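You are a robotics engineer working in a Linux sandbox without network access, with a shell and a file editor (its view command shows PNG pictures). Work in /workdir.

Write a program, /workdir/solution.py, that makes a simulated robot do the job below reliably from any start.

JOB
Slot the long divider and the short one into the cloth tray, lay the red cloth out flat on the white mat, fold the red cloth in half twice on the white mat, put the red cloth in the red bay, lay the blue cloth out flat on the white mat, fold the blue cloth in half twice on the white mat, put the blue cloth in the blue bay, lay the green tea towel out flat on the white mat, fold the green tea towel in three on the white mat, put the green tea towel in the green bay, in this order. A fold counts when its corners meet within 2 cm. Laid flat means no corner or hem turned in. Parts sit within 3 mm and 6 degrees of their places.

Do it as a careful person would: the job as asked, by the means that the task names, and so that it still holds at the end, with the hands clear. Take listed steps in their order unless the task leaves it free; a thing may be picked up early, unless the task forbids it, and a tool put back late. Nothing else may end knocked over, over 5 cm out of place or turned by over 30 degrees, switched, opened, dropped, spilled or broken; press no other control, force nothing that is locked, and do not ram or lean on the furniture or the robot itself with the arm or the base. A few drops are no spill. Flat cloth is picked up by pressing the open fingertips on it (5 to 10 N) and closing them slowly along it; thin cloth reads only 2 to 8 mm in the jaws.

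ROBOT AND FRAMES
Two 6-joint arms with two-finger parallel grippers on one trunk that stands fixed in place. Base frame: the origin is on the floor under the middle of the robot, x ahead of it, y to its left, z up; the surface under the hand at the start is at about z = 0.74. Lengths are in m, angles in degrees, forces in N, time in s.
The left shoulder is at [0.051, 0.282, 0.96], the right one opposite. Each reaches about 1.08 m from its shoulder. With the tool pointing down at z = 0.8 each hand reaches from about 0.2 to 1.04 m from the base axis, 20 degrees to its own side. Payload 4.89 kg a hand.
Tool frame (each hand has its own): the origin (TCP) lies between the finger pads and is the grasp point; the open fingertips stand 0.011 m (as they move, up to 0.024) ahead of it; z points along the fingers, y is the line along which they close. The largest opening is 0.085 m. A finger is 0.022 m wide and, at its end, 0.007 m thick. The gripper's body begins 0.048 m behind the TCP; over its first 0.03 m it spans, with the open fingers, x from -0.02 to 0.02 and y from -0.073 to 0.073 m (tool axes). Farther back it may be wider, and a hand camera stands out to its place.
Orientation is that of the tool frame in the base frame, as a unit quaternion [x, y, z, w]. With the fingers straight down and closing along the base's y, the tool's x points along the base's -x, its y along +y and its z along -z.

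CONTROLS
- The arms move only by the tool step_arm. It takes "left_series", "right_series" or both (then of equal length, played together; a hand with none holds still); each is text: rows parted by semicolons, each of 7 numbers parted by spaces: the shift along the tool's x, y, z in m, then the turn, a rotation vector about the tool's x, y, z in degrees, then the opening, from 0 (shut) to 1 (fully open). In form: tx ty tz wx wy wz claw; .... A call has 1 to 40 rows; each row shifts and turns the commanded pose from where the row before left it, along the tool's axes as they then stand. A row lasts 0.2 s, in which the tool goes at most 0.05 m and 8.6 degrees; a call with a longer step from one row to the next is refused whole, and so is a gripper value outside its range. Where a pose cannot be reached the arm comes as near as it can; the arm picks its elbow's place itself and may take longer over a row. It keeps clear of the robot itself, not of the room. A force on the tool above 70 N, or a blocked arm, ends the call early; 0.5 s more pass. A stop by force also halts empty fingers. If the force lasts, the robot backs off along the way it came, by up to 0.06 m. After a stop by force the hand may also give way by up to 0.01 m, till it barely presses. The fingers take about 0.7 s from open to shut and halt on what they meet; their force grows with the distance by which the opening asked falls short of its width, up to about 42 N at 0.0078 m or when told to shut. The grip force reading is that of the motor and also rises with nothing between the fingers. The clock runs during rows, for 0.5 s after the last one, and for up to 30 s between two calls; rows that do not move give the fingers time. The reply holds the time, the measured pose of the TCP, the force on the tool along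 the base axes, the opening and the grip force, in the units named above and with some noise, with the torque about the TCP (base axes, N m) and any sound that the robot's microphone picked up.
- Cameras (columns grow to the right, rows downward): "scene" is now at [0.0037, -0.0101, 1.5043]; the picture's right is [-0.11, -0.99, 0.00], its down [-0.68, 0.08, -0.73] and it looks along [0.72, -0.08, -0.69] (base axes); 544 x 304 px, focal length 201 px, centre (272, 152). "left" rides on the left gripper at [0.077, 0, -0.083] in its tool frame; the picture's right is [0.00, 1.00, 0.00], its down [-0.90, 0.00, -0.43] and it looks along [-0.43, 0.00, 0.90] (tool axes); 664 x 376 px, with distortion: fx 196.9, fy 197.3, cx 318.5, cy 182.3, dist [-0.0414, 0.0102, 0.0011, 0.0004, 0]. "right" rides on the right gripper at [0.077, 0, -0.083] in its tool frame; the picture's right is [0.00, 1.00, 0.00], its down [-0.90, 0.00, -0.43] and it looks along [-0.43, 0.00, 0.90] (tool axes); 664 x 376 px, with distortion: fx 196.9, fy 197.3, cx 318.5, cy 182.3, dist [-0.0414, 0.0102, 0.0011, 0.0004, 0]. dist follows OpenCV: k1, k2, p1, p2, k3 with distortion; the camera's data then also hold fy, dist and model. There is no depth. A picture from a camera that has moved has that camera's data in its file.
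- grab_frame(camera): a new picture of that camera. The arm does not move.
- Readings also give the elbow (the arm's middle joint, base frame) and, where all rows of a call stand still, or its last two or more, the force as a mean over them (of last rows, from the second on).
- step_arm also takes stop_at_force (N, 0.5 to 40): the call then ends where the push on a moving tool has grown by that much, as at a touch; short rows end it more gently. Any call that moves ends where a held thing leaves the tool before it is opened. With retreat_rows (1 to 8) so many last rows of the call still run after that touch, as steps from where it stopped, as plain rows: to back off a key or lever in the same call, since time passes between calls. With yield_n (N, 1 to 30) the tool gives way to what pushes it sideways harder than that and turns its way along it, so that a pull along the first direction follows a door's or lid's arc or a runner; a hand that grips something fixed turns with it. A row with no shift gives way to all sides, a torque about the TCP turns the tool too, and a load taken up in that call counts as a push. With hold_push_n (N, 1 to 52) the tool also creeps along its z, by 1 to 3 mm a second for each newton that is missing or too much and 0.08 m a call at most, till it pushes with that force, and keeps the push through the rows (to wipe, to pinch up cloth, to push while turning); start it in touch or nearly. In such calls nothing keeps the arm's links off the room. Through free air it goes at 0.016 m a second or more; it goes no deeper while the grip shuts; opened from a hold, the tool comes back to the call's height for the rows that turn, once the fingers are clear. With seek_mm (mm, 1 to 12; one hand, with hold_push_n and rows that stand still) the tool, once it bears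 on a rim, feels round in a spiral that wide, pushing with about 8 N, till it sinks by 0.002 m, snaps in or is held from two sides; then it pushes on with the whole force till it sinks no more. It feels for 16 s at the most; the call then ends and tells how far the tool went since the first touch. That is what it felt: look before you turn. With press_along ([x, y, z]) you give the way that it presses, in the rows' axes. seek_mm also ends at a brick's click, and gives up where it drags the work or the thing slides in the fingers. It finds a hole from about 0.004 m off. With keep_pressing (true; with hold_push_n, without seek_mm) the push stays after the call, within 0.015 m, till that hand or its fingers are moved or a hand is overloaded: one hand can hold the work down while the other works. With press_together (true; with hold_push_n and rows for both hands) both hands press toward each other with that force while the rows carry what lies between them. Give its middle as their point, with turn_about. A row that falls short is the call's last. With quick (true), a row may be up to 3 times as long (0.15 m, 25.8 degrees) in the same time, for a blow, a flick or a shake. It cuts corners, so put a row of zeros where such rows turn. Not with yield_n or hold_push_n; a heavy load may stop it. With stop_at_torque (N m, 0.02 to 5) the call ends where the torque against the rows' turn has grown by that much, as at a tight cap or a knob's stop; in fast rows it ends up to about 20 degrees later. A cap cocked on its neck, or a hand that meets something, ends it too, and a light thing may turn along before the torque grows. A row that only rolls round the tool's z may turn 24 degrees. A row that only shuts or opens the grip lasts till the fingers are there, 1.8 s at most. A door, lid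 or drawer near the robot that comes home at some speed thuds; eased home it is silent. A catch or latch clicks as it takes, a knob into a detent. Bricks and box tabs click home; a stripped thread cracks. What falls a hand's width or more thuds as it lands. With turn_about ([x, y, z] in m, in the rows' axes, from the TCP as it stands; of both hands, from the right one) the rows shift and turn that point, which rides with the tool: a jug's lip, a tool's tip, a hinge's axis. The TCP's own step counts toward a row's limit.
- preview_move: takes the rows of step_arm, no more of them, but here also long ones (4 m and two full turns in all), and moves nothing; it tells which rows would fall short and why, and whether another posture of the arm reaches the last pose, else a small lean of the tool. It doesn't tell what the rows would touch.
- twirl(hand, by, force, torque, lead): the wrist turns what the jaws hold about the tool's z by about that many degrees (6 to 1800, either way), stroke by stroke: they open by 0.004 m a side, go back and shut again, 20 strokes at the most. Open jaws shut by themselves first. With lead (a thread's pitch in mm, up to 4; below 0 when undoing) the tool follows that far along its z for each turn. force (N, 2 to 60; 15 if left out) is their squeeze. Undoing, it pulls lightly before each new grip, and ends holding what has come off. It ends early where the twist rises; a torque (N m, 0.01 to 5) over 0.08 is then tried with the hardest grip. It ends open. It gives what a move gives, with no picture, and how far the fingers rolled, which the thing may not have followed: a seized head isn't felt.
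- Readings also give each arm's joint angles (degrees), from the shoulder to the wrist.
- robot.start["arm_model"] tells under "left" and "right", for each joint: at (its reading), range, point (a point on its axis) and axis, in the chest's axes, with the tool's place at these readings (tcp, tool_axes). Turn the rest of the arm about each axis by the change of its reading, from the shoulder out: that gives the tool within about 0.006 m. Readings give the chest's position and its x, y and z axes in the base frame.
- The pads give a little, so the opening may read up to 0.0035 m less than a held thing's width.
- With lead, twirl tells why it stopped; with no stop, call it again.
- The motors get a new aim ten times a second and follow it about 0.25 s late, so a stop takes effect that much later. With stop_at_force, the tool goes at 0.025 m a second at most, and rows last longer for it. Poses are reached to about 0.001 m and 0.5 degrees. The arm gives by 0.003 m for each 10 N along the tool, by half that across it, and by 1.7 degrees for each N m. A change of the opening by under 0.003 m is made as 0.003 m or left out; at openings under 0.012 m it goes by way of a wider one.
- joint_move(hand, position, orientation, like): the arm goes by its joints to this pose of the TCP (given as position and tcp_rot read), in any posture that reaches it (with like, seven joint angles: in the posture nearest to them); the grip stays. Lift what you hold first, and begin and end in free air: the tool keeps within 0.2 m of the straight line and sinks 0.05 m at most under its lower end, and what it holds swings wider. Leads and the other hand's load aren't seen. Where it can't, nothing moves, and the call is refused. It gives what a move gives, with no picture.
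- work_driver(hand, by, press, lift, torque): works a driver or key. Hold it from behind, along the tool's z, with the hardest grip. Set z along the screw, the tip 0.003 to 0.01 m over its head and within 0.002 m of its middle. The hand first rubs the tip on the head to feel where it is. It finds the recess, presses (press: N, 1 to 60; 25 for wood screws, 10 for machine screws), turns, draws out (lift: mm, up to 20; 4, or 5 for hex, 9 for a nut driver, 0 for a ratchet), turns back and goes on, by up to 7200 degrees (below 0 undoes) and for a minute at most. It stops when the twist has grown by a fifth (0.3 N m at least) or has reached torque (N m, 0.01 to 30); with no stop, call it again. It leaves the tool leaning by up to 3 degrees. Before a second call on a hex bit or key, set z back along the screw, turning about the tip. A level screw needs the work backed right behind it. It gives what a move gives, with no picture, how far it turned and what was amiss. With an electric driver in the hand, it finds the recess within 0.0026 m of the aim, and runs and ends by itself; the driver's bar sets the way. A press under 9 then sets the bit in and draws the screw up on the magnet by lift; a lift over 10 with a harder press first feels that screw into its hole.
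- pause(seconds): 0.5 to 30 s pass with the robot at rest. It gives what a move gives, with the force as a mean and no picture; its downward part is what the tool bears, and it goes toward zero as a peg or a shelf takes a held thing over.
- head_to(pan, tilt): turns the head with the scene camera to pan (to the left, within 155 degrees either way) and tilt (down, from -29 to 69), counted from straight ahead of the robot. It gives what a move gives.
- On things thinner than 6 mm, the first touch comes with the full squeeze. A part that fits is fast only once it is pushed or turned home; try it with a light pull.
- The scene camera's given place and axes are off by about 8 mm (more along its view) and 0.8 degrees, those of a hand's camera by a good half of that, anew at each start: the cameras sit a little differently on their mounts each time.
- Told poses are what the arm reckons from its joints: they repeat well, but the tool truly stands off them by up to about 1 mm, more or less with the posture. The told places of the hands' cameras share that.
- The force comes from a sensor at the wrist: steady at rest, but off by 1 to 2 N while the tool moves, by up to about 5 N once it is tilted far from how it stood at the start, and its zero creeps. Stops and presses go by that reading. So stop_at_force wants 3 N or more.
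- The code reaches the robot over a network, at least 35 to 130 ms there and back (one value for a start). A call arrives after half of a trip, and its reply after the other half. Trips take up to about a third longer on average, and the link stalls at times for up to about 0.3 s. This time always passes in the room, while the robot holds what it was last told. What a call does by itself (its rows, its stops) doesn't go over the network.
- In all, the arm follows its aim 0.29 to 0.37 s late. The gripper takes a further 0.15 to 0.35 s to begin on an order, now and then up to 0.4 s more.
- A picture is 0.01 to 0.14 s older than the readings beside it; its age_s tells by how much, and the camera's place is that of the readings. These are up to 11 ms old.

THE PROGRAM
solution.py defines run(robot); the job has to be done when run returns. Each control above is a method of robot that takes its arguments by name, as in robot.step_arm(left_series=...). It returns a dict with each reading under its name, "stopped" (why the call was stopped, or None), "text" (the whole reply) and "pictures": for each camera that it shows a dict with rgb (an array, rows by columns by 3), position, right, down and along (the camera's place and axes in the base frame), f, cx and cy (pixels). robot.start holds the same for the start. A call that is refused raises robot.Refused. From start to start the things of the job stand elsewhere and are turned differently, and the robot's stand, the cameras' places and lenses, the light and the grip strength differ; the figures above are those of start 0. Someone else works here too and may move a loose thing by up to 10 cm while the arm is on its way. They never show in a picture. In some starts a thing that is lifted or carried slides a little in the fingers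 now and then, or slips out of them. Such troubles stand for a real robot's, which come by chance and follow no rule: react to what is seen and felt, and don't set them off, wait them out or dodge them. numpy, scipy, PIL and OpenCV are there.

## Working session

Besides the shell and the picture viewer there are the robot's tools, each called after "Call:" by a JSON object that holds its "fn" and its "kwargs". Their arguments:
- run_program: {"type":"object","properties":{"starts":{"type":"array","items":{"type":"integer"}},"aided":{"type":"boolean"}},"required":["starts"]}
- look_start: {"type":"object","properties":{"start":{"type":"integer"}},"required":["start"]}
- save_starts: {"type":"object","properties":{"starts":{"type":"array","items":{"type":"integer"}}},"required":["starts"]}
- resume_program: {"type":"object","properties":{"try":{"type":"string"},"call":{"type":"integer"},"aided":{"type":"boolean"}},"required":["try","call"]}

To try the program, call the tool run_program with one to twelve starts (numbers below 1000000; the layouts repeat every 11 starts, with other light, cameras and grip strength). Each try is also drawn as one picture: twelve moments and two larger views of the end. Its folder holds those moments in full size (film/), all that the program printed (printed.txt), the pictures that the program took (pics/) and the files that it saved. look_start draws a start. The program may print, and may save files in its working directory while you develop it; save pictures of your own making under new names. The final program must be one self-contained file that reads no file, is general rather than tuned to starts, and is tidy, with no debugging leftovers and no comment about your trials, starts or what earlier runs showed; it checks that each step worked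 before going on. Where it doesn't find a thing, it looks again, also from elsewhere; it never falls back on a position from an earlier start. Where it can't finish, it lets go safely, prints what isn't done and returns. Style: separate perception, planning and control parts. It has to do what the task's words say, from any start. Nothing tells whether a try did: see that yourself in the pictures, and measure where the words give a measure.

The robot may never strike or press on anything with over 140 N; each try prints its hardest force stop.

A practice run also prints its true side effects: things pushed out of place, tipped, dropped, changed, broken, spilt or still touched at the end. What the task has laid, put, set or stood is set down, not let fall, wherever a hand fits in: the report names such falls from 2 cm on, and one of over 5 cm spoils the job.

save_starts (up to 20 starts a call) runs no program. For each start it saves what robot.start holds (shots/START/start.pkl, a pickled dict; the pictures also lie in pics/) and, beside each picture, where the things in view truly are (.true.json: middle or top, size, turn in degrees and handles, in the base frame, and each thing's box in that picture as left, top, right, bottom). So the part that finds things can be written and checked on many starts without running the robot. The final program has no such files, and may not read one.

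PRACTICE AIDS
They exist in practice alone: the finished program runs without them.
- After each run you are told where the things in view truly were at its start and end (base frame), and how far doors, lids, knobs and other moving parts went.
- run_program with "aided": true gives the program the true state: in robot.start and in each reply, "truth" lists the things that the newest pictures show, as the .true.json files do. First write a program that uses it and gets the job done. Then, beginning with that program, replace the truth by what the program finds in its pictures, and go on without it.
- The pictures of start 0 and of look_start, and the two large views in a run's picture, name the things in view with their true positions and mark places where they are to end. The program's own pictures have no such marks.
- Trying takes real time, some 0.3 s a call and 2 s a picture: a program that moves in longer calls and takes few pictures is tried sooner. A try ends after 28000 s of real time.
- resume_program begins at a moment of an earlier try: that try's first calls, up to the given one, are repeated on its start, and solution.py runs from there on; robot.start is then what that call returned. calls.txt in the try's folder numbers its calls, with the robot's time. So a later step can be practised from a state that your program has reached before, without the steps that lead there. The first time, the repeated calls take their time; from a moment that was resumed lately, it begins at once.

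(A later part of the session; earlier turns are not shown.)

View /workdir/v/a.png

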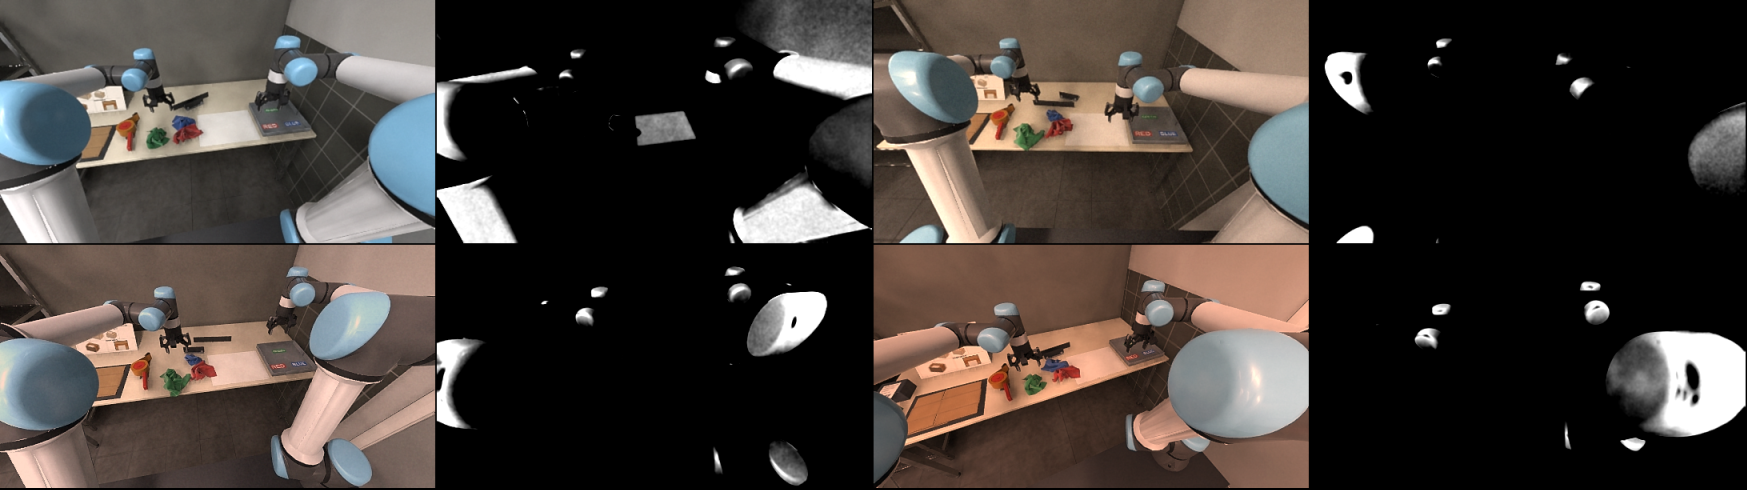

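```bash
cd /workdir; ls; ls dev; wc -l dev/*.py; cat dev/p0_head.py dev/p1_geom.py dev/p2_cam.py
```

```text
__pycache__
dev
pics
runs
shots
solution.py
start0
v
base0.py
build.sh
dbg.py
devlib.py
draw.py
fake.py
kin.py
load.py
mont.py
p0_head.py
p1_geom.py
p2_cam.py
p2b_cloth.py
p2c_bench.py
p3_plan.py
p3b_cloth.py
p4_ctl.py
p4b_mover.py
p5_cloth.py
pstat.py
rows.py
sum.sh
t1.py
t2.py
x2.py
x3.py
x4.py
x5.py
x6.py
x7.py
   60 dev/base0.py
   31 dev/dbg.py
   14 dev/devlib.py
   16 dev/draw.py
   29 dev/fake.py
   28 dev/kin.py
   15 dev/load.py
   12 dev/mont.py
   21 dev/p0_head.py
  136 dev/p1_geom.py
   85 dev/p2_cam.py
  142 dev/p2b_cloth.py
  129 dev/p2c_bench.py
  106 dev/p3_plan.py
  231 dev/p3b_cloth.py
   91 dev/p4_ctl.py
   55 dev/p4b_mover.py
  102 dev/p5_cloth.py
   26 dev/pstat.py
    7 dev/rows.py
   33 dev/t1.py
   14 dev/t2.py
   33 dev/x2.py
   22 dev/x3.py
  144 dev/x4.py
   53 dev/x5.py
   26 dev/x6.py
   46 dev/x7.py
 1707 total
"""Slots two dividers into a tray, then spreads, folds and stows three cloths with a two-armed robot.

The file has five parts: geometry, perception, planning, control and the job itself.
Lengths are in metres and angles in degrees, in the robot's base frame.
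"""
import itertools
from dataclasses import dataclass

import cv2
import numpy as np
from scipy import ndimage, optimize
from scipy.spatial.transform import Rotation

SIDES = ("left", "right")
UP = np.array([0.0, 0.0, 1.0])
MAX_OPENING = 0.085


class Setback(Exception):
    """A step did not work; it may be tried again."""


# ======================================================================================
# Geometry
# ======================================================================================

def unit(v):
    v = np.asarray(v, float)
    return v / (np.linalg.norm(v, axis=-1, keepdims=True) + 1e-12)


def length(v):
    return float(np.linalg.norm(v))


def at_height(xy, z):
    return np.array([xy[0], xy[1], z], float)


def heading(angle):
    """The level unit vector at this angle from the base's x axis."""
    return np.array([np.cos(np.radians(angle)), np.sin(np.radians(angle)), 0.0])


def bearing(v):
    return float(np.degrees(np.arctan2(v[1], v[0])))


def wrap(angle, period=360.0):
    return (angle + period / 2) % period - period / 2


def left_of(v):
    """A plane vector turned by a quarter turn anticlockwise."""
    return np.array([-v[1], v[0]])


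def turn(axis, angle):
    return Rotation.from_rotvec(unit(axis) * angle, degrees=True).as_matrix()


def tool_down(yaw=0.0, pitch=0.0, roll=0.0):
    """Fingers down with the camera behind them as seen along yaw; pitch swings the fingers ahead, roll to the left."""
    return Rotation.from_euler("ZYX", [yaw, -pitch, roll], degrees=True).as_matrix() @ np.diag([-1.0, 1.0, -1.0])


@dataclass
class Pose:
    p: np.ndarray
    R: np.ndarray

    def __matmul__(self, other):
        if isinstance(other, Pose):
            return Pose(self.p + self.R @ other.p, self.R @ other.R)
        return np.asarray(other, float) @ self.R.T + self.p

    def inverse(self):
        return Pose(-self.R.T @ self.p, self.R.T)

    def shifted(self, shift):
        return Pose(self.p + shift, self.R)

    def raised(self, height):
        return self.shifted(height * UP)

    def backed(self, distance):
        return self.shifted(-distance * self.R[:, 2])

    def angle_to(self, other):
        return float(np.degrees(np.arccos(np.clip((np.trace(self.R.T @ other.R) - 1) / 2, -1, 1))))

    def towards(self, other, share):
        spin = Rotation.from_matrix(self.R.T @ other.R).as_rotvec()
        return Pose(self.p + share * (other.p - self.p), self.R @ Rotation.from_rotvec(share * spin).as_matrix())


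@dataclass
class Posture:
    """How an arm stands: the reach it has to spare, its wrist angles and a hull of balls round its links."""
    slack: float
    wrist_bend: float
    wrist_roll: float
    balls: np.ndarray
    radii: np.ndarray


class ArmModel:
    """Closed-form posture of a six-joint arm with three parallel middle axes, elbow up."""

    HAND_BALLS = np.array([[0, 0, -0.25, 0.048], [0, 0, -0.20, 0.045], [0, 0, -0.15, 0.045], [0, 0, -0.10, 0.042],
                           [0.075, 0, -0.10, 0.03], [0, 0.035, -0.055, 0.025], [0, -0.035, -0.055, 0.025],
                           [0, 0, -0.01, 0.02]])

    def __init__(self, model, chest):
        points, axes = np.array(model["point"]) + chest, np.array(model["axis"])
        across = unit(axes[1])

        def in_plane(v):
            return length(v - across * (v @ across))

        self.base = points[0]
        self.upper = in_plane(points[3] - points[1])
        self.fore = in_plane(points[4] - points[3])
        self.offset = float((points[5] - self.base) @ across)
        self.wrist = abs(float((points[6] - points[5]) @ axes[5]))
        self.hand = abs(float((np.array(model["tcp"]) + chest - points[5]) @ axes[6]))

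    def posture(self, pose):
        axis = pose.R[:, 2]
        centre = pose.p - self.hand * axis
        out = (centre - self.base)[:2]
        swing = np.arctan2(out[1], out[0]) - np.arcsin(np.clip(self.offset / max(length(out), 1e-6), -1, 1))
        ahead = np.array([np.cos(swing), np.sin(swing), 0.0])
        across = np.array([-ahead[1], ahead[0], 0.0])
        link = np.cross(axis, across)
        bend = float(np.degrees(np.arcsin(min(1.0, length(link)))))
        link = unit(link)
        knuckle = centre - self.wrist * link
        forearm_end = knuckle - self.offset * across
        r, z = (forearm_end - self.base) @ ahead, forearm_end[2] - self.base[2]
        span = np.hypot(r, z)
        lift = np.arctan2(z, r) + np.arccos(
            np.clip((self.upper ** 2 + span ** 2 - self.fore ** 2) / (2 * self.upper * span), -1, 1))
        elbow = self.base + self.upper * (np.cos(lift) * ahead + np.sin(lift) * UP)
        roll = np.degrees(np.arctan2(np.cross(link, pose.R[:, 0]) @ axis, -link @ pose.R[:, 0]))
        balls = np.vstack([np.linspace(self.base, elbow, 5) + self.offset * across,
                           np.linspace(elbow, forearm_end, 6), knuckle, pose @ self.HAND_BALLS[:, :3]])
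        radii = np.r_[[0.075] * 5, 0.075, [0.05] * 4, 0.068, 0.06, self.HAND_BALLS[:, 3]]
        slack = min(self.upper + self.fore - span, span - 0.22)
        return Posture(float(slack), bend, float(roll), balls, radii)


def gap_between(a, b):
    """The free distance between two arms' postures."""
    apart = np.linalg.norm(a.balls[:, None] - b.balls[None], axis=2)
    return float((apart - a.radii[:, None] - b.radii[None]).min())


# ======================================================================================
# Perception
# ======================================================================================

def white_balanced(rgb):
    """The picture scaled so that the whitest of its bright surfaces reads 200 in each channel."""
    coarse = cv2.blur(rgb, (7, 7))[::3, ::3].reshape(-1, 3).astype(float)
    bright = coarse[coarse.min(axis=1) >= 0.78 * np.percentile(coarse.min(axis=1), 97)]
    coolness = bright[:, 2] / (bright[:, 0] + 1)
    white = np.median(bright[coolness >= np.percentile(coolness, 75)], axis=0)
    return (rgb * (200 / np.maximum(white, 20))).astype(np.float32)


class Picture:
    """A picture with its camera model; mount corrects the told place of the camera in its own axes."""

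    def __init__(self, data, mount=None):
        self.rgb = white_balanced(np.asarray(data["rgb"]))
        axes = np.array([data["right"], data["down"], data["along"]], float).T
        self.told = Pose(np.array(data["position"], float), Rotation.from_matrix(axes).as_matrix())
        self.pose = self.told if mount is None else self.told @ mount
        self.focal = np.array([data["f"], data.get("fy", data["f"])], float)
        self.centre = np.array([data["cx"], data["cy"]], float)
        self.dist = np.array(data.get("dist", [0.0] * 5), float)

    def _distort(self, q):
        k1, k2, p1, p2, k3 = self.dist
        x, y = q[..., 0], q[..., 1]
        r2 = np.minimum(x * x + y * y, 5.0)
        gain = 1 + r2 * (k1 + r2 * (k2 + r2 * k3))
        return np.stack([x * gain + 2 * p1 * x * y + p2 * (r2 + 2 * x * x),
                         y * gain + p1 * (r2 + 2 * y * y) + 2 * p2 * x * y], -1)

    def project(self, points, pose=None):
        pose = pose or self.pose
        local = (np.asarray(points, float) - pose.p) @ pose.R
        return self._distort(local[..., :2] / np.maximum(local[..., 2:], 1e-4)) * self.focal + self.centre

    def rays(self, pixels):
        seen = (np.asarray(pixels, float) - self.centre) / self.focal
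        q = seen.copy()
        for _ in range(12):
            q += seen - self._distort(q)
        return unit(np.concatenate([q, np.ones_like(q[..., :1])], -1)) @ self.pose.R.T

    def on_plane(self, pixels, z):
        rays = self.rays(pixels)
        return self.pose.p + rays * ((z - self.pose.p[2]) / np.minimum(rays[..., 2:], -1e-3))

    def sample(self, image, points, outside=0.0):
        """The values of an image of this picture's size where these points (rows by columns by 3) show."""
        px = self.project(points).astype(np.float32)
        return cv2.remap(image.astype(np.float32), px[..., 0], px[..., 1], cv2.INTER_LINEAR,
                         borderMode=cv2.BORDER_CONSTANT, borderValue=(outside,) * 4)


class Grid:
    """A square raster on a level plane; rows run along x and columns along y."""

    def __init__(self, centre, half, cell):
        self.cell = cell
        self.count = int(round(2 * half / cell))
        self.origin = np.asarray(centre[:2], float) - half

    def points(self, z):
        x, y = np.meshgrid(np.arange(self.count), np.arange(self.count), indexing="ij")
        return np.stack([self.origin[0] + x * self.cell, self.origin[1] + y * self.cell, np.full(x.shape, z)], -1)

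    def to_world(self, pixels):
        return self.origin + np.asarray(pixels, float)[..., ::-1] * self.cell

    def to_pixels(self, xy):
        return ((np.asarray(xy, float)[..., :2] - self.origin) / self.cell)[..., ::-1]


def colour_score(rgb, colour):
    """How strongly each pixel of a white-balanced picture shows red, green or blue; above 1 it counts as that colour."""
    r, g, b = np.moveaxis(cv2.GaussianBlur(rgb, (0, 0), 0.7), -1, 0)
    if colour == "red":
        return (r - np.maximum(g, b) - 1.5 * np.maximum(g - b - 0.06 * r, 0)) / (8 + 0.24 * np.minimum(r, 95))
    if colour == "green":
        return (g - np.maximum(r, 0.5 * (r + b)) - 2 * np.maximum(b - g, 0)) / (4 + 0.14 * np.minimum(g, 70))
    return (b - 0.5 * (r + g) - 2 * np.maximum(g - b, 0)) / (6 + 0.15 * np.minimum(b, 90))
```

```bash
cd /workdir; cat dev/p2b_cloth.py dev/p2c_bench.py
```

```text
# --- Cloth ---------------------------------------------------------------------------

FREE_ROWS = 195     # a hand's picture shows no part of its own open gripper above this row


def unhidden(picture):
    """Where a hand's picture is not covered by its own black gripper."""
    bright = cv2.GaussianBlur(picture.rgb.max(axis=2), (0, 0), 1.0)
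    tinted = np.maximum.reduce([colour_score(picture.rgb, c) for c in ("red", "green", "blue")]) > 1
    hidden = (bright < 110) & ~tinted
    hidden[:FREE_ROWS] = False
    hidden = cv2.morphologyEx(hidden.astype(np.uint8), cv2.MORPH_OPEN, np.ones((5, 5), np.uint8))
    return cv2.dilate(hidden, np.ones((7, 7), np.uint8)) == 0


def colour_map(pictures, colour, grid, z):
    """The colour's score on a level plane: the least of the pictures that show a place, 0 where none does."""
    points = grid.points(z)
    scores = [np.where(p.sample(unhidden(p), points) > 0.99, p.sample(colour_score(p.rgb, colour), points), np.inf)
              for p in pictures]
    score = np.min(scores, axis=0)
    return np.where(np.isfinite(score), score, 0.0), np.isfinite(score)


@dataclass
class Edge:
    """A straight stretch of an outline, by its first and last index."""
    first: int
    last: int
    middle: np.ndarray
    along: np.ndarray


@dataclass
class Corner:
    """Where two edges of an outline meet; arms holds the points along which it runs on smoothly, behind and ahead."""
    at: np.ndarray
    inward: np.ndarray
    angle: float
    bluntness: float
    arms: tuple

    @property
    def likeness(self):
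        """From 0 to 1, how much it looks like one of the cloth's own corners lying open."""
        shorter = min(length(arm[-1] - self.at) for arm in self.arms)
        return float(np.exp(-((self.angle - 90) / 24) ** 2) * np.interp(self.bluntness, [0.004, 0.016], [1, 0.2])
                     * np.interp(shorter, [0.025, 0.08], [0.5, 1]))


class Outline:
    """The outline of a cloth seen from above, as points 1 mm apart that run anticlockwise."""

    def __init__(self, mask, grid, whole):
        self.mask, self.grid, self.whole = mask, grid, whole
        contour = max(cv2.findContours(mask.astype(np.uint8), cv2.RETR_EXTERNAL, cv2.CHAIN_APPROX_NONE)[0], key=len)
        points = ndimage.gaussian_filter1d(grid.to_world(contour[:, 0]), 1.5, axis=0, mode="wrap")
        if cv2.contourArea(points.astype(np.float32), oriented=True) < 0:
            points = points[::-1]
        points = np.vstack([points, points[:1]])
        run = np.r_[0, np.cumsum(np.linalg.norm(np.diff(points, axis=0), axis=1))]
        marks = np.arange(0, run[-1], 0.001)
        self.points = np.stack([np.interp(marks, run, points[:, k]) for k in (0, 1)], -1)
        self.area = float(mask.sum()) * grid.cell ** 2
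        self.centre = grid.to_world(np.argwhere(mask).mean(axis=0)[::-1])

    def stretch(self, first, last):
        """The points from one index to another, going round."""
        count = len(self.points)
        return self.points[np.arange(first, first + (last - first) % count + 1) % count]

    def covers(self, xy):
        px = np.clip(np.round(self.grid.to_pixels(xy)).astype(int), 0, self.grid.count - 1)
        return self.mask[px[..., 1], px[..., 0]]

    def edges(self):
        knots = cv2.approxPolyDP((self.points * 1000).astype(np.float32), 4.0, True)[:, 0] / 1000
        knots = sorted(int(np.argmin(np.linalg.norm(self.points - k, axis=1))) for k in knots)
        found = []
        for first, last in zip(knots, np.roll(knots, -1)):
            part = self.stretch(first, last)
            if len(part) >= 24:
                part = part[len(part) // 8:-len(part) // 8]
                along = np.linalg.svd(part - part.mean(axis=0), full_matrices=False)[2][0]
                found.append(Edge(first, int(last), part.mean(axis=0), along * np.sign(along @ (part[-1] - part[0]))))
        return found

    def corners(self):
        edges, count = self.edges(), len(self.points)

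        def joint(k):
            a, b = edges[k % len(edges)], edges[(k + 1) % len(edges)]
            return wrap(bearing(b.along) - bearing(a.along)), (b.first - a.last) % count

        def smooth(k):
            return abs(joint(k)[0]) < 24 and joint(k)[1] < 24

        found = []
        for k, (a, b) in enumerate(zip(edges, edges[1:] + edges[:1])):
            bend, gap = joint(k)
            if not 45 < bend < 160 or gap > 60:
                continue
            back = next((n for n in range(len(edges)) if not smooth(k - 1 - n)), 0)
            on = next((n for n in range(len(edges)) if not smooth(k + 1 + n)), 0)
            apex = a.middle + a.along * ((b.middle - a.middle) @ left_of(b.along)) / (a.along @ left_of(b.along))
            miss = np.linalg.norm(self.points - apex, axis=1).min()
            arms = (self.stretch(edges[(k - back) % len(edges)].first, a.last)[::-1],
                    self.stretch(b.first, edges[(k + 1 + on) % len(edges)].last))
            inward = unit(b.along - a.along)
            found.append(Corner(apex + inward * max(0.0, miss - 0.004), inward, 180 - bend, float(miss), arms))
        return found

    def ends(self):
        """The two points that lie farthest apart."""
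        hull = cv2.convexHull(self.points.astype(np.float32))[:, 0].astype(float)
        apart = np.linalg.norm(hull[:, None] - hull[None], axis=2)
        return hull[list(np.unravel_index(apart.argmax(), apart.shape))]


def find_outline(pictures, colour, near, z, shun=None):
    """The largest patch of this colour around a place, leaving out the places that shun tells; None if there is none."""
    grid = Grid(near, 0.3, 0.001)
    score, seen = colour_map(pictures, colour, grid, z)
    mask = score > 1
    if shun is not None:
        mask &= ~shun(grid.points(z))
    mask = cv2.morphologyEx(mask.astype(np.uint8), cv2.MORPH_CLOSE, np.ones((3, 3), np.uint8))
    labels, count = ndimage.label(ndimage.binary_fill_holes(mask))
    if count == 0:
        return None
    index = np.arange(1, count + 1)
    areas = ndimage.sum(mask, labels, index) * grid.cell ** 2
    away = np.linalg.norm(np.array(ndimage.center_of_mass(labels > 0, labels, index)) - grid.count / 2, axis=1) * grid.cell
    best = int(np.argmax(areas * np.exp(-(away / 0.2) ** 2)))
    if areas[best] < 0.003:
        return None
    mask = labels == best + 1
    seen[[0, -1]] = seen[:, [0, -1]] = False
    rim = cv2.dilate(mask.astype(np.uint8), np.ones((5, 5), np.uint8)) > 0
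    return Outline(mask, grid, whole=(rim & ~mask & ~seen).sum() < 25)


# --- Bench ---------------------------------------------------------------------------

TABLE_Z, MAT_THICKNESS, MAT_SIZE = 0.74, 0.002, (0.29, 0.38)


@dataclass
class Bench:
    """Where the fixed things of the job lie."""
    mat: np.ndarray
    yaw: float
    mat_size: np.ndarray
    mat_z: float
    edge_x: float

    def local(self, xy):
        """Places as ahead of and to the left of the mat's middle."""
        return (np.asarray(xy, float)[..., :2] - self.mat) @ turn(UP, self.yaw)[:2, :2]

    def on_mat(self, xy, margin=0.0):
        return (abs(self.local(xy)) < self.mat_size / 2 + margin).all(axis=-1)

    def height_at(self, xy):
        return self.mat_z - (0.0 if self.on_mat(xy, 0.02) else MAT_THICKNESS)

    def corners(self):
        """The mat's corners, anticlockwise."""
        return self.mat + (self.mat_size / 2 * [[1, 1], [-1, 1], [-1, -1], [1, -1]]) @ turn(UP, self.yaw)[:2, :2].T


def whiteness(rgb):
    """From 0 to 1, how far a pixel is the mat's white rather than the table's buff or anything dark."""
    r, _, b = np.moveaxis(cv2.GaussianBlur(rgb, (0, 0), 1.0), -1, 0)
    return np.clip((b / (r + 1) - 0.90) / 0.07, 0, 1) * np.clip((np.minimum(r, b) - 120) / 40, 0, 1)


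def find_mat(picture):
    """The bench as far as the head's picture tells it, or None if that shows no mat."""
    grid, best = Grid((0.75, 0.0), 0.9, 0.005), (0.0, None, None)
    white = picture.sample(whiteness(picture.rgb), grid.points(TABLE_Z))
    for yaw in np.arange(-20, 21, 2.0):
        shape = Bench(np.zeros(2), yaw, np.array(MAT_SIZE), TABLE_Z, 0.0)
        cells = Grid((0.0025, 0.0025), 0.3025, grid.cell).points(0.0)
        inner = shape.on_mat(cells)
        rim = shape.on_mat(cells, 0.03) & ~inner
        score = cv2.filter2D(white, -1, (inner / inner.sum() - 0.8 * rim / rim.sum()).astype(np.float32))
        if score.max() > best[0]:
            best = (score.max(), grid.to_world(cv2.minMaxLoc(score)[3]), yaw)
    score, mat, yaw = best
    return Bench(mat, yaw, np.array(MAT_SIZE), TABLE_Z + MAT_THICKNESS, mat[0] - 0.168) if score > 0.35 else None


def peak_near(profile, index):
    """The place of a peak between the samples of a profile."""
    a, b, c = profile[index - 1:index + 2]
    return index + float(np.clip(0.5 * (a - c) / min(a - 2 * b + c, -1e-9), -1, 1))


def mat_edge_pixels(picture, bench, search):
    """(pixel, number of the side) for places where this picture shows the mat's edge, within search of where it is due."""
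    found, corners = [], bench.corners()
    free = unhidden(picture)
    across = np.arange(-search - 0.008, search + 0.008, 0.0005)
    for k in range(4):
        a, b = corners[k], corners[(k + 1) % 4]
        along, out = unit(b - a), -left_of(unit(b - a))
        for run in np.arange(0.02, length(b - a) - 0.019, 0.015):
            xy = a + (run + np.linspace(-0.007, 0.007, 9))[:, None, None] * along + across[None, :, None] * out
            points = np.dstack([xy, np.full(xy.shape[:2], bench.mat_z)])
            if length(points[4, 0] - picture.pose.p) > 0.55:
                continue
            strip = picture.sample(picture.rgb, points).mean(axis=0)
            seen = picture.sample(free, points).min(axis=0) > 0.99
            fall = -ndimage.gaussian_filter1d(np.log(strip[:, 2] + 1), 3.0, order=1)
            inner, outer = np.roll(strip, 13, axis=0), np.roll(strip, -13, axis=0)
            cooling = inner[:, 2] / (inner[:, 0] + 1) - outer[:, 2] / (outer[:, 0] + 1)
            fits = ((cooling > 0.04) & (cooling < 0.25) & (outer.min(axis=1) > 0.62 * inner.min(axis=1))
                    & (inner.min(axis=1) > 110) & np.roll(seen, 13) & np.roll(seen, -13))
            fits[:15] = fits[-15:] = False
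            index = int(np.argmax(fall * fits))
            if fits[index] and fall[index] > 0.004 and fall[index] >= fall[index - 1:index + 2].max():
                place = a + run * along + np.interp(peak_near(fall, index), np.arange(len(across)), across) * out
                found.append((picture.project(at_height(place, bench.mat_z)), k))
    return found


def small_pose(numbers):
    return Pose(np.array(numbers[:3]), Rotation.from_rotvec(numbers[3:6], degrees=True).as_matrix())


def calibrate(views, bench):
    """Fits the mounts of the hands' cameras and the mat's place to pictures of its edges.

    views holds a list of pictures for each hand. Returns the mounts, the bench and the mean misfit of the edges.
    """
    def unpack(x):
        mounts = {side: small_pose(x[6 * k:6 * k + 6]) for k, side in enumerate(SIDES)}
        return mounts, Bench(x[12:14], x[14], x[15:17], x[17], x[12] - 0.168)

    def misfits(x, sightings):
        mounts, bench = unpack(x)
        corners = bench.corners()
        outward = np.array([-left_of(unit(corners[(k + 1) % 4] - corners[k])) for k in range(4)])
        misses = []
        for side, told, rays, edge in sightings:
            pose = told @ mounts[side]
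            rays = rays @ pose.R.T
            facing = ((pose.p[:2] - corners[edge]) * outward[edge]).sum(axis=1) > 0
            hits = pose.p + rays * ((bench.mat_z - 0.6 * MAT_THICKNESS * facing - pose.p[2]) / rays[:, 2])[:, None]
            misses.append(((hits[:, :2] - corners[edge]) * outward[edge]).sum(axis=1))
        return np.concatenate(misses)

    x = start = np.r_[np.zeros(12), bench.mat, bench.yaw, bench.mat_size, bench.mat_z]
    spread = np.r_[([0.006] * 3 + [0.6] * 3) * 2, 0.03, 0.03, 3, 0.005, 0.005, 0.001]
    for search in (0.035, 0.008, 0.004):
        mounts, bench = unpack(x)
        sightings = []
        for side, picture in ((side, picture) for side in views for picture in views[side]):
            picture.pose = picture.told @ mounts[side]
            found = mat_edge_pixels(picture, bench, search)
            if found:
                pixels, edge = (np.array(column) for column in zip(*found))
                sightings.append((side, picture.told, picture.rays(pixels) @ picture.pose.R, edge))
        if sum(len(sighting[3]) for sighting in sightings) < 120:
            return mounts, bench, np.inf
        x = optimize.least_squares(lambda x: np.r_[misfits(x, sightings) / (search / 6), (x - start) / spread], x,
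                                   x_scale=spread, loss="soft_l1").x
    return *unpack(x), float(np.median(abs(misfits(x, sightings))))
```

```bash
cd /workdir; cat dev/p3_plan.py dev/p3b_cloth.py
```

```text
# ======================================================================================
# Planning
# ======================================================================================

def tilted(yaw, tilt):
    """The tool turned by yaw about the vertical, then with its fingers swung by the level vector tilt (degrees)."""
    return Rotation.from_rotvec([tilt[1], -tilt[0], 0], degrees=True).as_matrix() @ tool_down(yaw)


def yaw_and_tilt(R):
    tilt = unit(R[:2, 2]) * np.degrees(np.arccos(np.clip(-R[2, 2], -1, 1)))
    return bearing(-(Rotation.from_rotvec([-tilt[1], tilt[0], 0], degrees=True).as_matrix() @ R)[:, 0]), tilt


class Reach:
    """Finds poses and ways that the arms can take without meeting each other or the side wall."""

    def __init__(self, arms):
        self.arms = arms
        self.wall_y = -np.inf

    def outward(self, side, p):
        """The bearing of the arm's plane when its hand is over this place."""
        arm = self.arms[side]
        out = (np.asarray(p) - arm.base[:len(p)])[:2]
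        return bearing(out) - np.degrees(np.arcsin(np.clip(arm.offset / length(out), -1, 1)))

    def wall_gap(self, posture):
        return float((posture.balls[5:, 1] - posture.radii[5:]).min() - self.wall_y)

    def fits(self, side, pose, slack=0.006):
        posture = self.arms[side].posture(pose)
        return (posture.slack >= slack and posture.wrist_bend >= 22 and abs(posture.wrist_roll) <= 169
                and self.wall_gap(posture) >= 0.004)

    def lean(self, side, pose, slack=0.012):
        """The pose leant by the least that lets the arm take it, or None."""
        yaw, tilt = yaw_and_tilt(pose.R)
        far = 72 * unit((pose.p - self.arms[side].base)[:2])
        for _ in range(50):
            pose = Pose(pose.p, tilted(yaw, tilt))
            if self.fits(side, pose, slack):
                return pose
            posture = self.arms[side].posture(pose)
            tilt = tilt + 2.0 * (unit(far - tilt) if posture.slack < slack or posture.wrist_bend < 22 else np.array([0, -1]))
            if length(tilt) > 80:
                break
        return None

    def apart(self, poses):
        return gap_between(*(self.arms[s].posture(poses[s]) for s in SIDES))

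    def blend(self, side, a, b, share):
        """A pose between two others that keeps the wrist inside its range of roll."""
        (yaw_a, tilt_a), (yaw_b, tilt_b) = yaw_and_tilt(a.R), yaw_and_tilt(b.R)
        out_a, out_b = self.outward(side, a.p), self.outward(side, b.p)
        yaw_a, yaw_b = out_a + wrap(yaw_a - out_a), out_b + wrap(yaw_b - out_b)
        return Pose(a.p + share * (b.p - a.p), tilted(yaw_a + share * (yaw_b - yaw_a), tilt_a + share * (tilt_b - tilt_a)))

    def way(self, start, goal, clearance=0.0):
        """Way points for the hands in goal from the poses in start, leant where they must be; None if there is no way."""
        count = 1
        for side in goal:
            samples = [self.blend(side, start[side], goal[side], k / 4) for k in range(5)]
            swing = sum(a.angle_to(b) for a, b in zip(samples, samples[1:]))
            count = max(count, int(np.ceil(max(swing / 24, length(goal[side].p - start[side].p) / 0.09))))
        clearance = min(clearance, self.apart(start) - 0.004, self.apart({**start, **goal}) - 0.004)
        points = []
        for k in range(1, count):
            poses = {s: self.lean(s, self.blend(s, start[s], goal[s], k / count), 0.006) for s in goal}
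            if None in poses.values() or self.apart({**start, **poses}) < clearance:
                return None
            points.append(poses)
        return points + [dict(goal)]

    def turns(self, start, goal, clearance):
        """A way for both hands together, else for one after the other."""
        points = self.way(start, goal, clearance)
        for first, second in itertools.permutations(goal, 2):
            if points is None:
                half = {**start, first: goal[first]}
                if self.apart(half) >= clearance:
                    parts = self.way(start, {first: goal[first]}, clearance), self.way(half, {second: goal[second]}, clearance)
                    points = None if None in parts else parts[0] + parts[1]
        return points

    def drawn_back(self, poses, distance):
        """The poses lifted and drawn towards their own shoulders."""
        back = {}
        for side, pose in poses.items():
            home = self.arms[side].base[:2] * [1, 1.3] + [0.25, 0]
            xy = pose.p[:2] + min(distance, length(home - pose.p[:2]) - 0.15) * unit(home - pose.p[:2])
            back[side] = self.lean(side, Pose(at_height(xy, max(pose.p[2], 0.92)), pose.R)) or pose
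        return back

    def route(self, start, goal, clearance=0.015):
        """A way from start to goal: straight if that is free, else by way of places nearer the shoulders."""
        points = self.turns(start, goal, clearance)
        for distance in (0.12, 0.25):
            if points is None:
                stops = [start, self.drawn_back(start, distance), self.drawn_back({**start, **goal}, distance), {**start, **goal}]
                parts = [self.turns(a, b, clearance) for a, b in zip(stops, stops[1:])]
                points = None if None in parts else sum(parts, [])
        return points


# --- Spreading -----------------------------------------------------------------------

HEM_INSET, SIDE_INSET = 0.022, 0.015    # a corner is pinched this far from the hem that is lifted and from the other one


@dataclass
class Cloth:
    name: str
    colour: str
    long: float
    short: float

    @property
    def diagonal(self):
        return float(np.hypot(self.long, self.short))


@dataclass
class Hold:
    """Two places by which to lift a cloth, so that it hangs by drop and can be drawn down towards outward."""
    kind: str
    places: tuple
    outward: np.ndarray
    drop: float
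    promise: float


def hem_holds(outline, cloth):
    """Holds by a corner and a place along one of its hems; a whole hem with both its corners promises most."""
    corners, holds = outline.corners(), []
    for corner, way in itertools.product(corners, (0, 1)):
        arm, hand = corner.arms[way], 2 * way - 1
        reach = np.linalg.norm(arm - corner.at, axis=1)
        other = min(corners, key=lambda c: length(c.at - arm[-1]))
        if length(other.at - arm[-1]) > 0.04 or other is corner:
            other = None
        span = length(other.at - corner.at) if other else reach[-1]
        hem, drop = min((cloth.long, cloth.short), (cloth.short, cloth.long), key=lambda size: abs(size[0] - span))
        first = unit(arm[min(30, len(arm) - 1)] - corner.at)
        place = corner.at + SIDE_INSET * first + HEM_INSET * hand * left_of(first)
        if other and min(corner.likeness, other.likeness) > 0.25 and -0.03 < span - hem < 0.015 and way == 1:
            last = unit(arm[-min(30, len(arm))] - other.at)
            places = (place, other.at + SIDE_INSET * last - HEM_INSET * left_of(last))
            sides = [length(c.arms[k][-1] - c.at) for c, k in ((corner, 0), (other, 1))]
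            promise = 1.2 + 2 * corner.likeness * other.likeness * np.interp(hem - span, [0.008, 0.03], [1, 0.5])
            holds.append(Hold("hem", places, -left_of(unit(other.at - corner.at)), drop - HEM_INSET, promise + min(sides)))
        far = min(reach[-1] - 0.012, max(0.72 * reach[-1], 0.13), 0.75 * cloth.long)
        if far > 0.075 and reach[-1] < cloth.long + 0.025:
            k = int(np.argmin(abs(reach - far)))
            normal = hand * left_of(unit(arm[min(k + 10, len(arm) - 1)] - arm[max(k - 10, 0)]))
            places = (place, arm[k] + HEM_INSET * normal)
            promise = corner.likeness * np.interp(far, [0.07, 0.10, 0.15], [0.2, 0.7, 1.0])
            holds.append(Hold("part", places, -hand * left_of(unit(places[1] - place)), cloth.long - HEM_INSET, promise))
    return holds


def inside_end(outline, end):
    """A place to pinch just inside a pointed end of the outline."""
    cells = outline.grid.to_world(np.argwhere(outline.mask)[:, ::-1])
    return end + 0.026 * unit(cells[np.linalg.norm(cells - end, axis=1) < 0.04].mean(axis=0) - end)


def end_holds(outline, cloth):
    """Holds by the two ends, which pull a heap out into a triangle with long hems."""
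    places = tuple(inside_end(outline, end) for end in outline.ends())
    normal = left_of(unit(places[1] - places[0]))
    promise = np.interp(length(places[1] - places[0]) / cloth.diagonal, [0.4, 0.6], [0.1, 0.4])
    drop = cloth.long * cloth.short / cloth.diagonal
    return [Hold("ends", places, sign * normal, drop, promise) for sign in (1, -1)]


def single_holds(outline, cloth, promise):
    """Holds with one hand by a corner or an end; the cloth then hangs out to its opposite corner."""
    holds = []
    for corner in outline.corners():
        holds.append(Hold("one", (corner.at + 0.026 * corner.inward,), -corner.inward, cloth.diagonal - 0.03,
                          promise * (0.4 + 0.6 * corner.likeness)))
    for end in outline.ends():
        place = inside_end(outline, end)
        holds.append(Hold("one", (place,), unit(end - place), cloth.diagonal - 0.03, 0.5 * promise))
    return holds


def touch_height(R):
    """How high the TCP stands over a surface when the nearly shut fingertips touch it."""
    return 0.0235 * abs(R[2, 2]) + 0.009 * abs(R[2, 0]) + 0.006 * abs(R[2, 1])


class Rig:
    """The hands that hold a cloth, moved as one: by their middle, the fingertips' height and how far they have turned."""

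    def __init__(self, reach, spots):
        self.reach, self.spots = reach, spots
        self.middle = np.mean([pose.p[:2] for pose in spots.values()], axis=0)
        self.span = 2 * length(next(iter(spots.values())).p[:2] - self.middle)

    def poses(self, middle, z, spin):
        """The hands' poses, or None if the arms cannot take them."""
        poses = {}
        for side, spot in self.spots.items():
            xy = middle + (turn(UP, spin)[:2, :2] @ unit(spot.p[:2] - self.middle)) * self.span / 2
            pose = Pose(at_height(xy, z), turn(UP, spin) @ spot.R)
            for _ in range(2):
                pose = pose and self.reach.lean(side, Pose(at_height(xy, z + touch_height(pose.R)), pose.R), 0.008)
            if pose is None:
                return None
            poses[side] = pose
        return poses if len(poses) == 1 or self.reach.apart(poses) > 0.006 else None

    def path(self, steps):
        """The poses for a list of (middle, z, spin), or None if one cannot be taken or a wrist would overturn."""
        path, last = [], None
        for step in steps:
            poses = self.poses(*step)
            if poses is None:
                return None
            rolls = np.array([self.reach.arms[s].posture(p).wrist_roll for s, p in poses.items()])
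            if last is not None and abs(rolls - last).max() > 120:
                return None
            path.append(poses)
            last = rolls
        return path


@dataclass
class Move:
    """A planned lift and lay: the pinch poses, the steps up to where the cloth hangs and the steps down from there."""
    hold: Hold
    spots: dict
    rise: list
    fall: list
    cost: float


class ClothPlanner:
    """Chooses how the hands pinch a hold and along which way they lay the cloth down on the mat."""

    def __init__(self, reach, bench):
        self.reach, self.bench = reach, bench

    def pinch_poses(self, side, place, ridge, z):
        """(cost, pose, posture) for pinching up a ridge along this direction, the best first."""
        found = []
        for skew, flip in itertools.product((0, 12, -12, 24, -24), (0, 180)):
            for pitch in (0, 10, -10, 20, -20, 30, -30, 40, -40):
                R = tool_down(bearing(ridge) + skew + flip, pitch)
                pose = Pose(at_height(place, z + touch_height(R)), R)
                if self.reach.fits(side, pose) and self.reach.fits(side, pose.backed(0.05)):
                    posture = self.reach.arms[side].posture(pose)
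                    found.append(((skew / 25) ** 2 + (pitch / 35) ** 2 + (posture.wrist_roll / 400) ** 2, pose, posture))
        return sorted(found, key=lambda option: option[0])

    def pinch_choices(self, places, ridge):
        """(cost, poses, wrist rolls) for the given hands at their places, the best first."""
        options = [self.pinch_poses(side, place, ridge, self.bench.height_at(place))[:36] for side, place in places.items()]
        choices = []
        for both in itertools.product(*options):
            if len(both) == 1 or gap_between(both[0][2], both[1][2]) > 0.012:
                choices.append((sum(o[0] for o in both), dict(zip(places, (o[1] for o in both))),
                                np.array([o[2].wrist_roll for o in both])))
        return sorted(choices, key=lambda choice: choice[0])

    def lays(self, hold):
        """(cost, bearing of the draw, middle of the laid cloth) for the ways to lay a hold down."""
        bench = self.bench
        width = length(hold.places[-1] - hold.places[0]) + 2 * SIDE_INSET
        if hold.kind == "one":
            draws = {90: 0, -90: 0, 60: 0.3, -60: 0.3, 120: 0.3, -120: 0.3, 0: 0.8}
        elif hold.kind == "hem":
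            draws = {0: 0, 180: 0.5, 90: 0.6, -90: 0.6, 30: 2, -30: 2, 150: 2, -150: 2, 60: 2.2, -60: 2.2}
        else:
            draws = {0: 0, 180: 0.2, 90: 0.3, -90: 0.3, 30: 0.3, -30: 0.3, 150: 0.4, -150: 0.4, 60: 0.4, -60: 0.4}
        for draw, cost in draws.items():
            sideways = abs(np.sin(np.radians(draw)))
            extent = sideways * (hold.drop + HEM_INSET) + np.sqrt(1 - sideways ** 2) * max(width, 0.2)
            room = max(0.0, (bench.mat_size[1] - extent) / 2 - 0.008)
            best = np.clip(-0.02 - bench.mat[1], -room, room)
            for shift, extra in ((best, 0), (np.clip(best + 0.04, -room, room + 0.04), 0.3), (max(best - 0.04, -room), 0.3)):
                yield cost + extra, bench.yaw + draw, bench.mat + shift * heading(bench.yaw + 90)[:2]

    def steps(self, hold, rig, body, draw, centre):
        """The steps of the rig: up over the cloth's body and round, then down while drawing the cloth over the mat."""
        z, hang = self.bench.mat_z, hold.drop - 0.01
        spin, ahead = wrap(draw - bearing(hold.outward)), heading(draw)[:2]
        end = centre + ahead * (hold.drop / 2 - 0.022)
        start = end - ahead * (hang + (0.085 if hold.kind != "one" else 0.0))
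        top = z + hang + 0.03
        over = np.array([np.clip(body[0], self.bench.edge_x + 0.08, self.bench.mat[0]), body[1]])
        over = (over + rig.middle) / 2 if over[0] < rig.middle[0] else over
        hanging = np.array([np.clip(start[0], self.bench.edge_x + 0.07, self.bench.mat[0]), start[1]])
        rise = [(rig.middle + (over - rig.middle) * k ** 2, z + (top - z) * k, 0.0) for k in (0.15, 0.4, 0.7, 1.0)]
        count = max(2, int(abs(spin) / 20) + 1, int(length(hanging - over) / 0.08) + 1)
        rise += [(over + (hanging - over) * k / count, top, spin * k / count) for k in range(1, count + 1)]
        off_edge = start[0] < self.bench.edge_x - 0.02
        knee = start + ahead * (0.11 if hold.kind != "one" else 0.03)
        fall = [(start, top, spin), (start, z + hang + (-0.03 if off_edge else 0.012), spin)]
        fall += [(knee + (end - knee) * k, z + (hang - 0.028) * (1 - k) + 0.009 * k, spin) for k in np.linspace(0, 1, 4)]
        return rise, fall

    def strain(self, points):
        """How hard it will be to put a hand on each of two points."""
        return min(max(length(p - self.reach.arms[s].base[:2]) for s, p in zip(sides, points)) for sides in (SIDES, SIDES[::-1]))

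    def plan(self, hold, body, cloth):
        """The cheapest Move for this hold, or None."""
        best = None
        ridge = hold.places[1] - hold.places[0] if len(hold.places) == 2 else hold.outward
        for sides in itertools.permutations(SIDES, len(hold.places)):
            choices = self.pinch_choices(dict(zip(sides, hold.places)), ridge)
            for lay_cost, draw, centre in sorted(self.lays(hold), key=lambda lay: lay[0]):
                spin = wrap(draw - bearing(hold.outward))
                cost = lay_cost + (spin / 130) ** 2
                if hold.kind == "part":
                    aside = turn(UP, spin)[:2, :2] @ unit(hold.places[0] - hold.places[1]) * 0.07
                    cost += 12 * max(0.0, self.strain([centre + aside + k * heading(draw)[:2] for k in (-0.11, 0.11)]) - 0.92)
                usable = [c for c in choices if abs(c[2] + spin).max() < 165][:2]
                for pinch_cost, spots, _ in usable if abs(spin) < 150 or len(sides) == 1 else ():
                    if best and cost + pinch_cost >= best.cost:
                        break
                    rig = Rig(self.reach, spots)
                    rise, fall = self.steps(hold, rig, body, draw, centre)
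                    path = rig.path(fall[::-1]) and rig.path(rise + fall)
                    rig.span = cloth.diagonal - 0.05 if hold.kind == "ends" else rig.span
                    if path and (hold.kind != "ends" or rig.path(rise[-1:] + fall)):
                        leaning = sum(yaw_and_tilt(pose.R)[1] @ heading(draw)[:2] for pose in path[-1].values())
                        total = cost + pinch_cost + (min(leaning, 0) / 50) ** 2
                        if best is None or total < best.cost:
                            best = Move(hold, spots, rise, fall, total)
                        break
        return best
```

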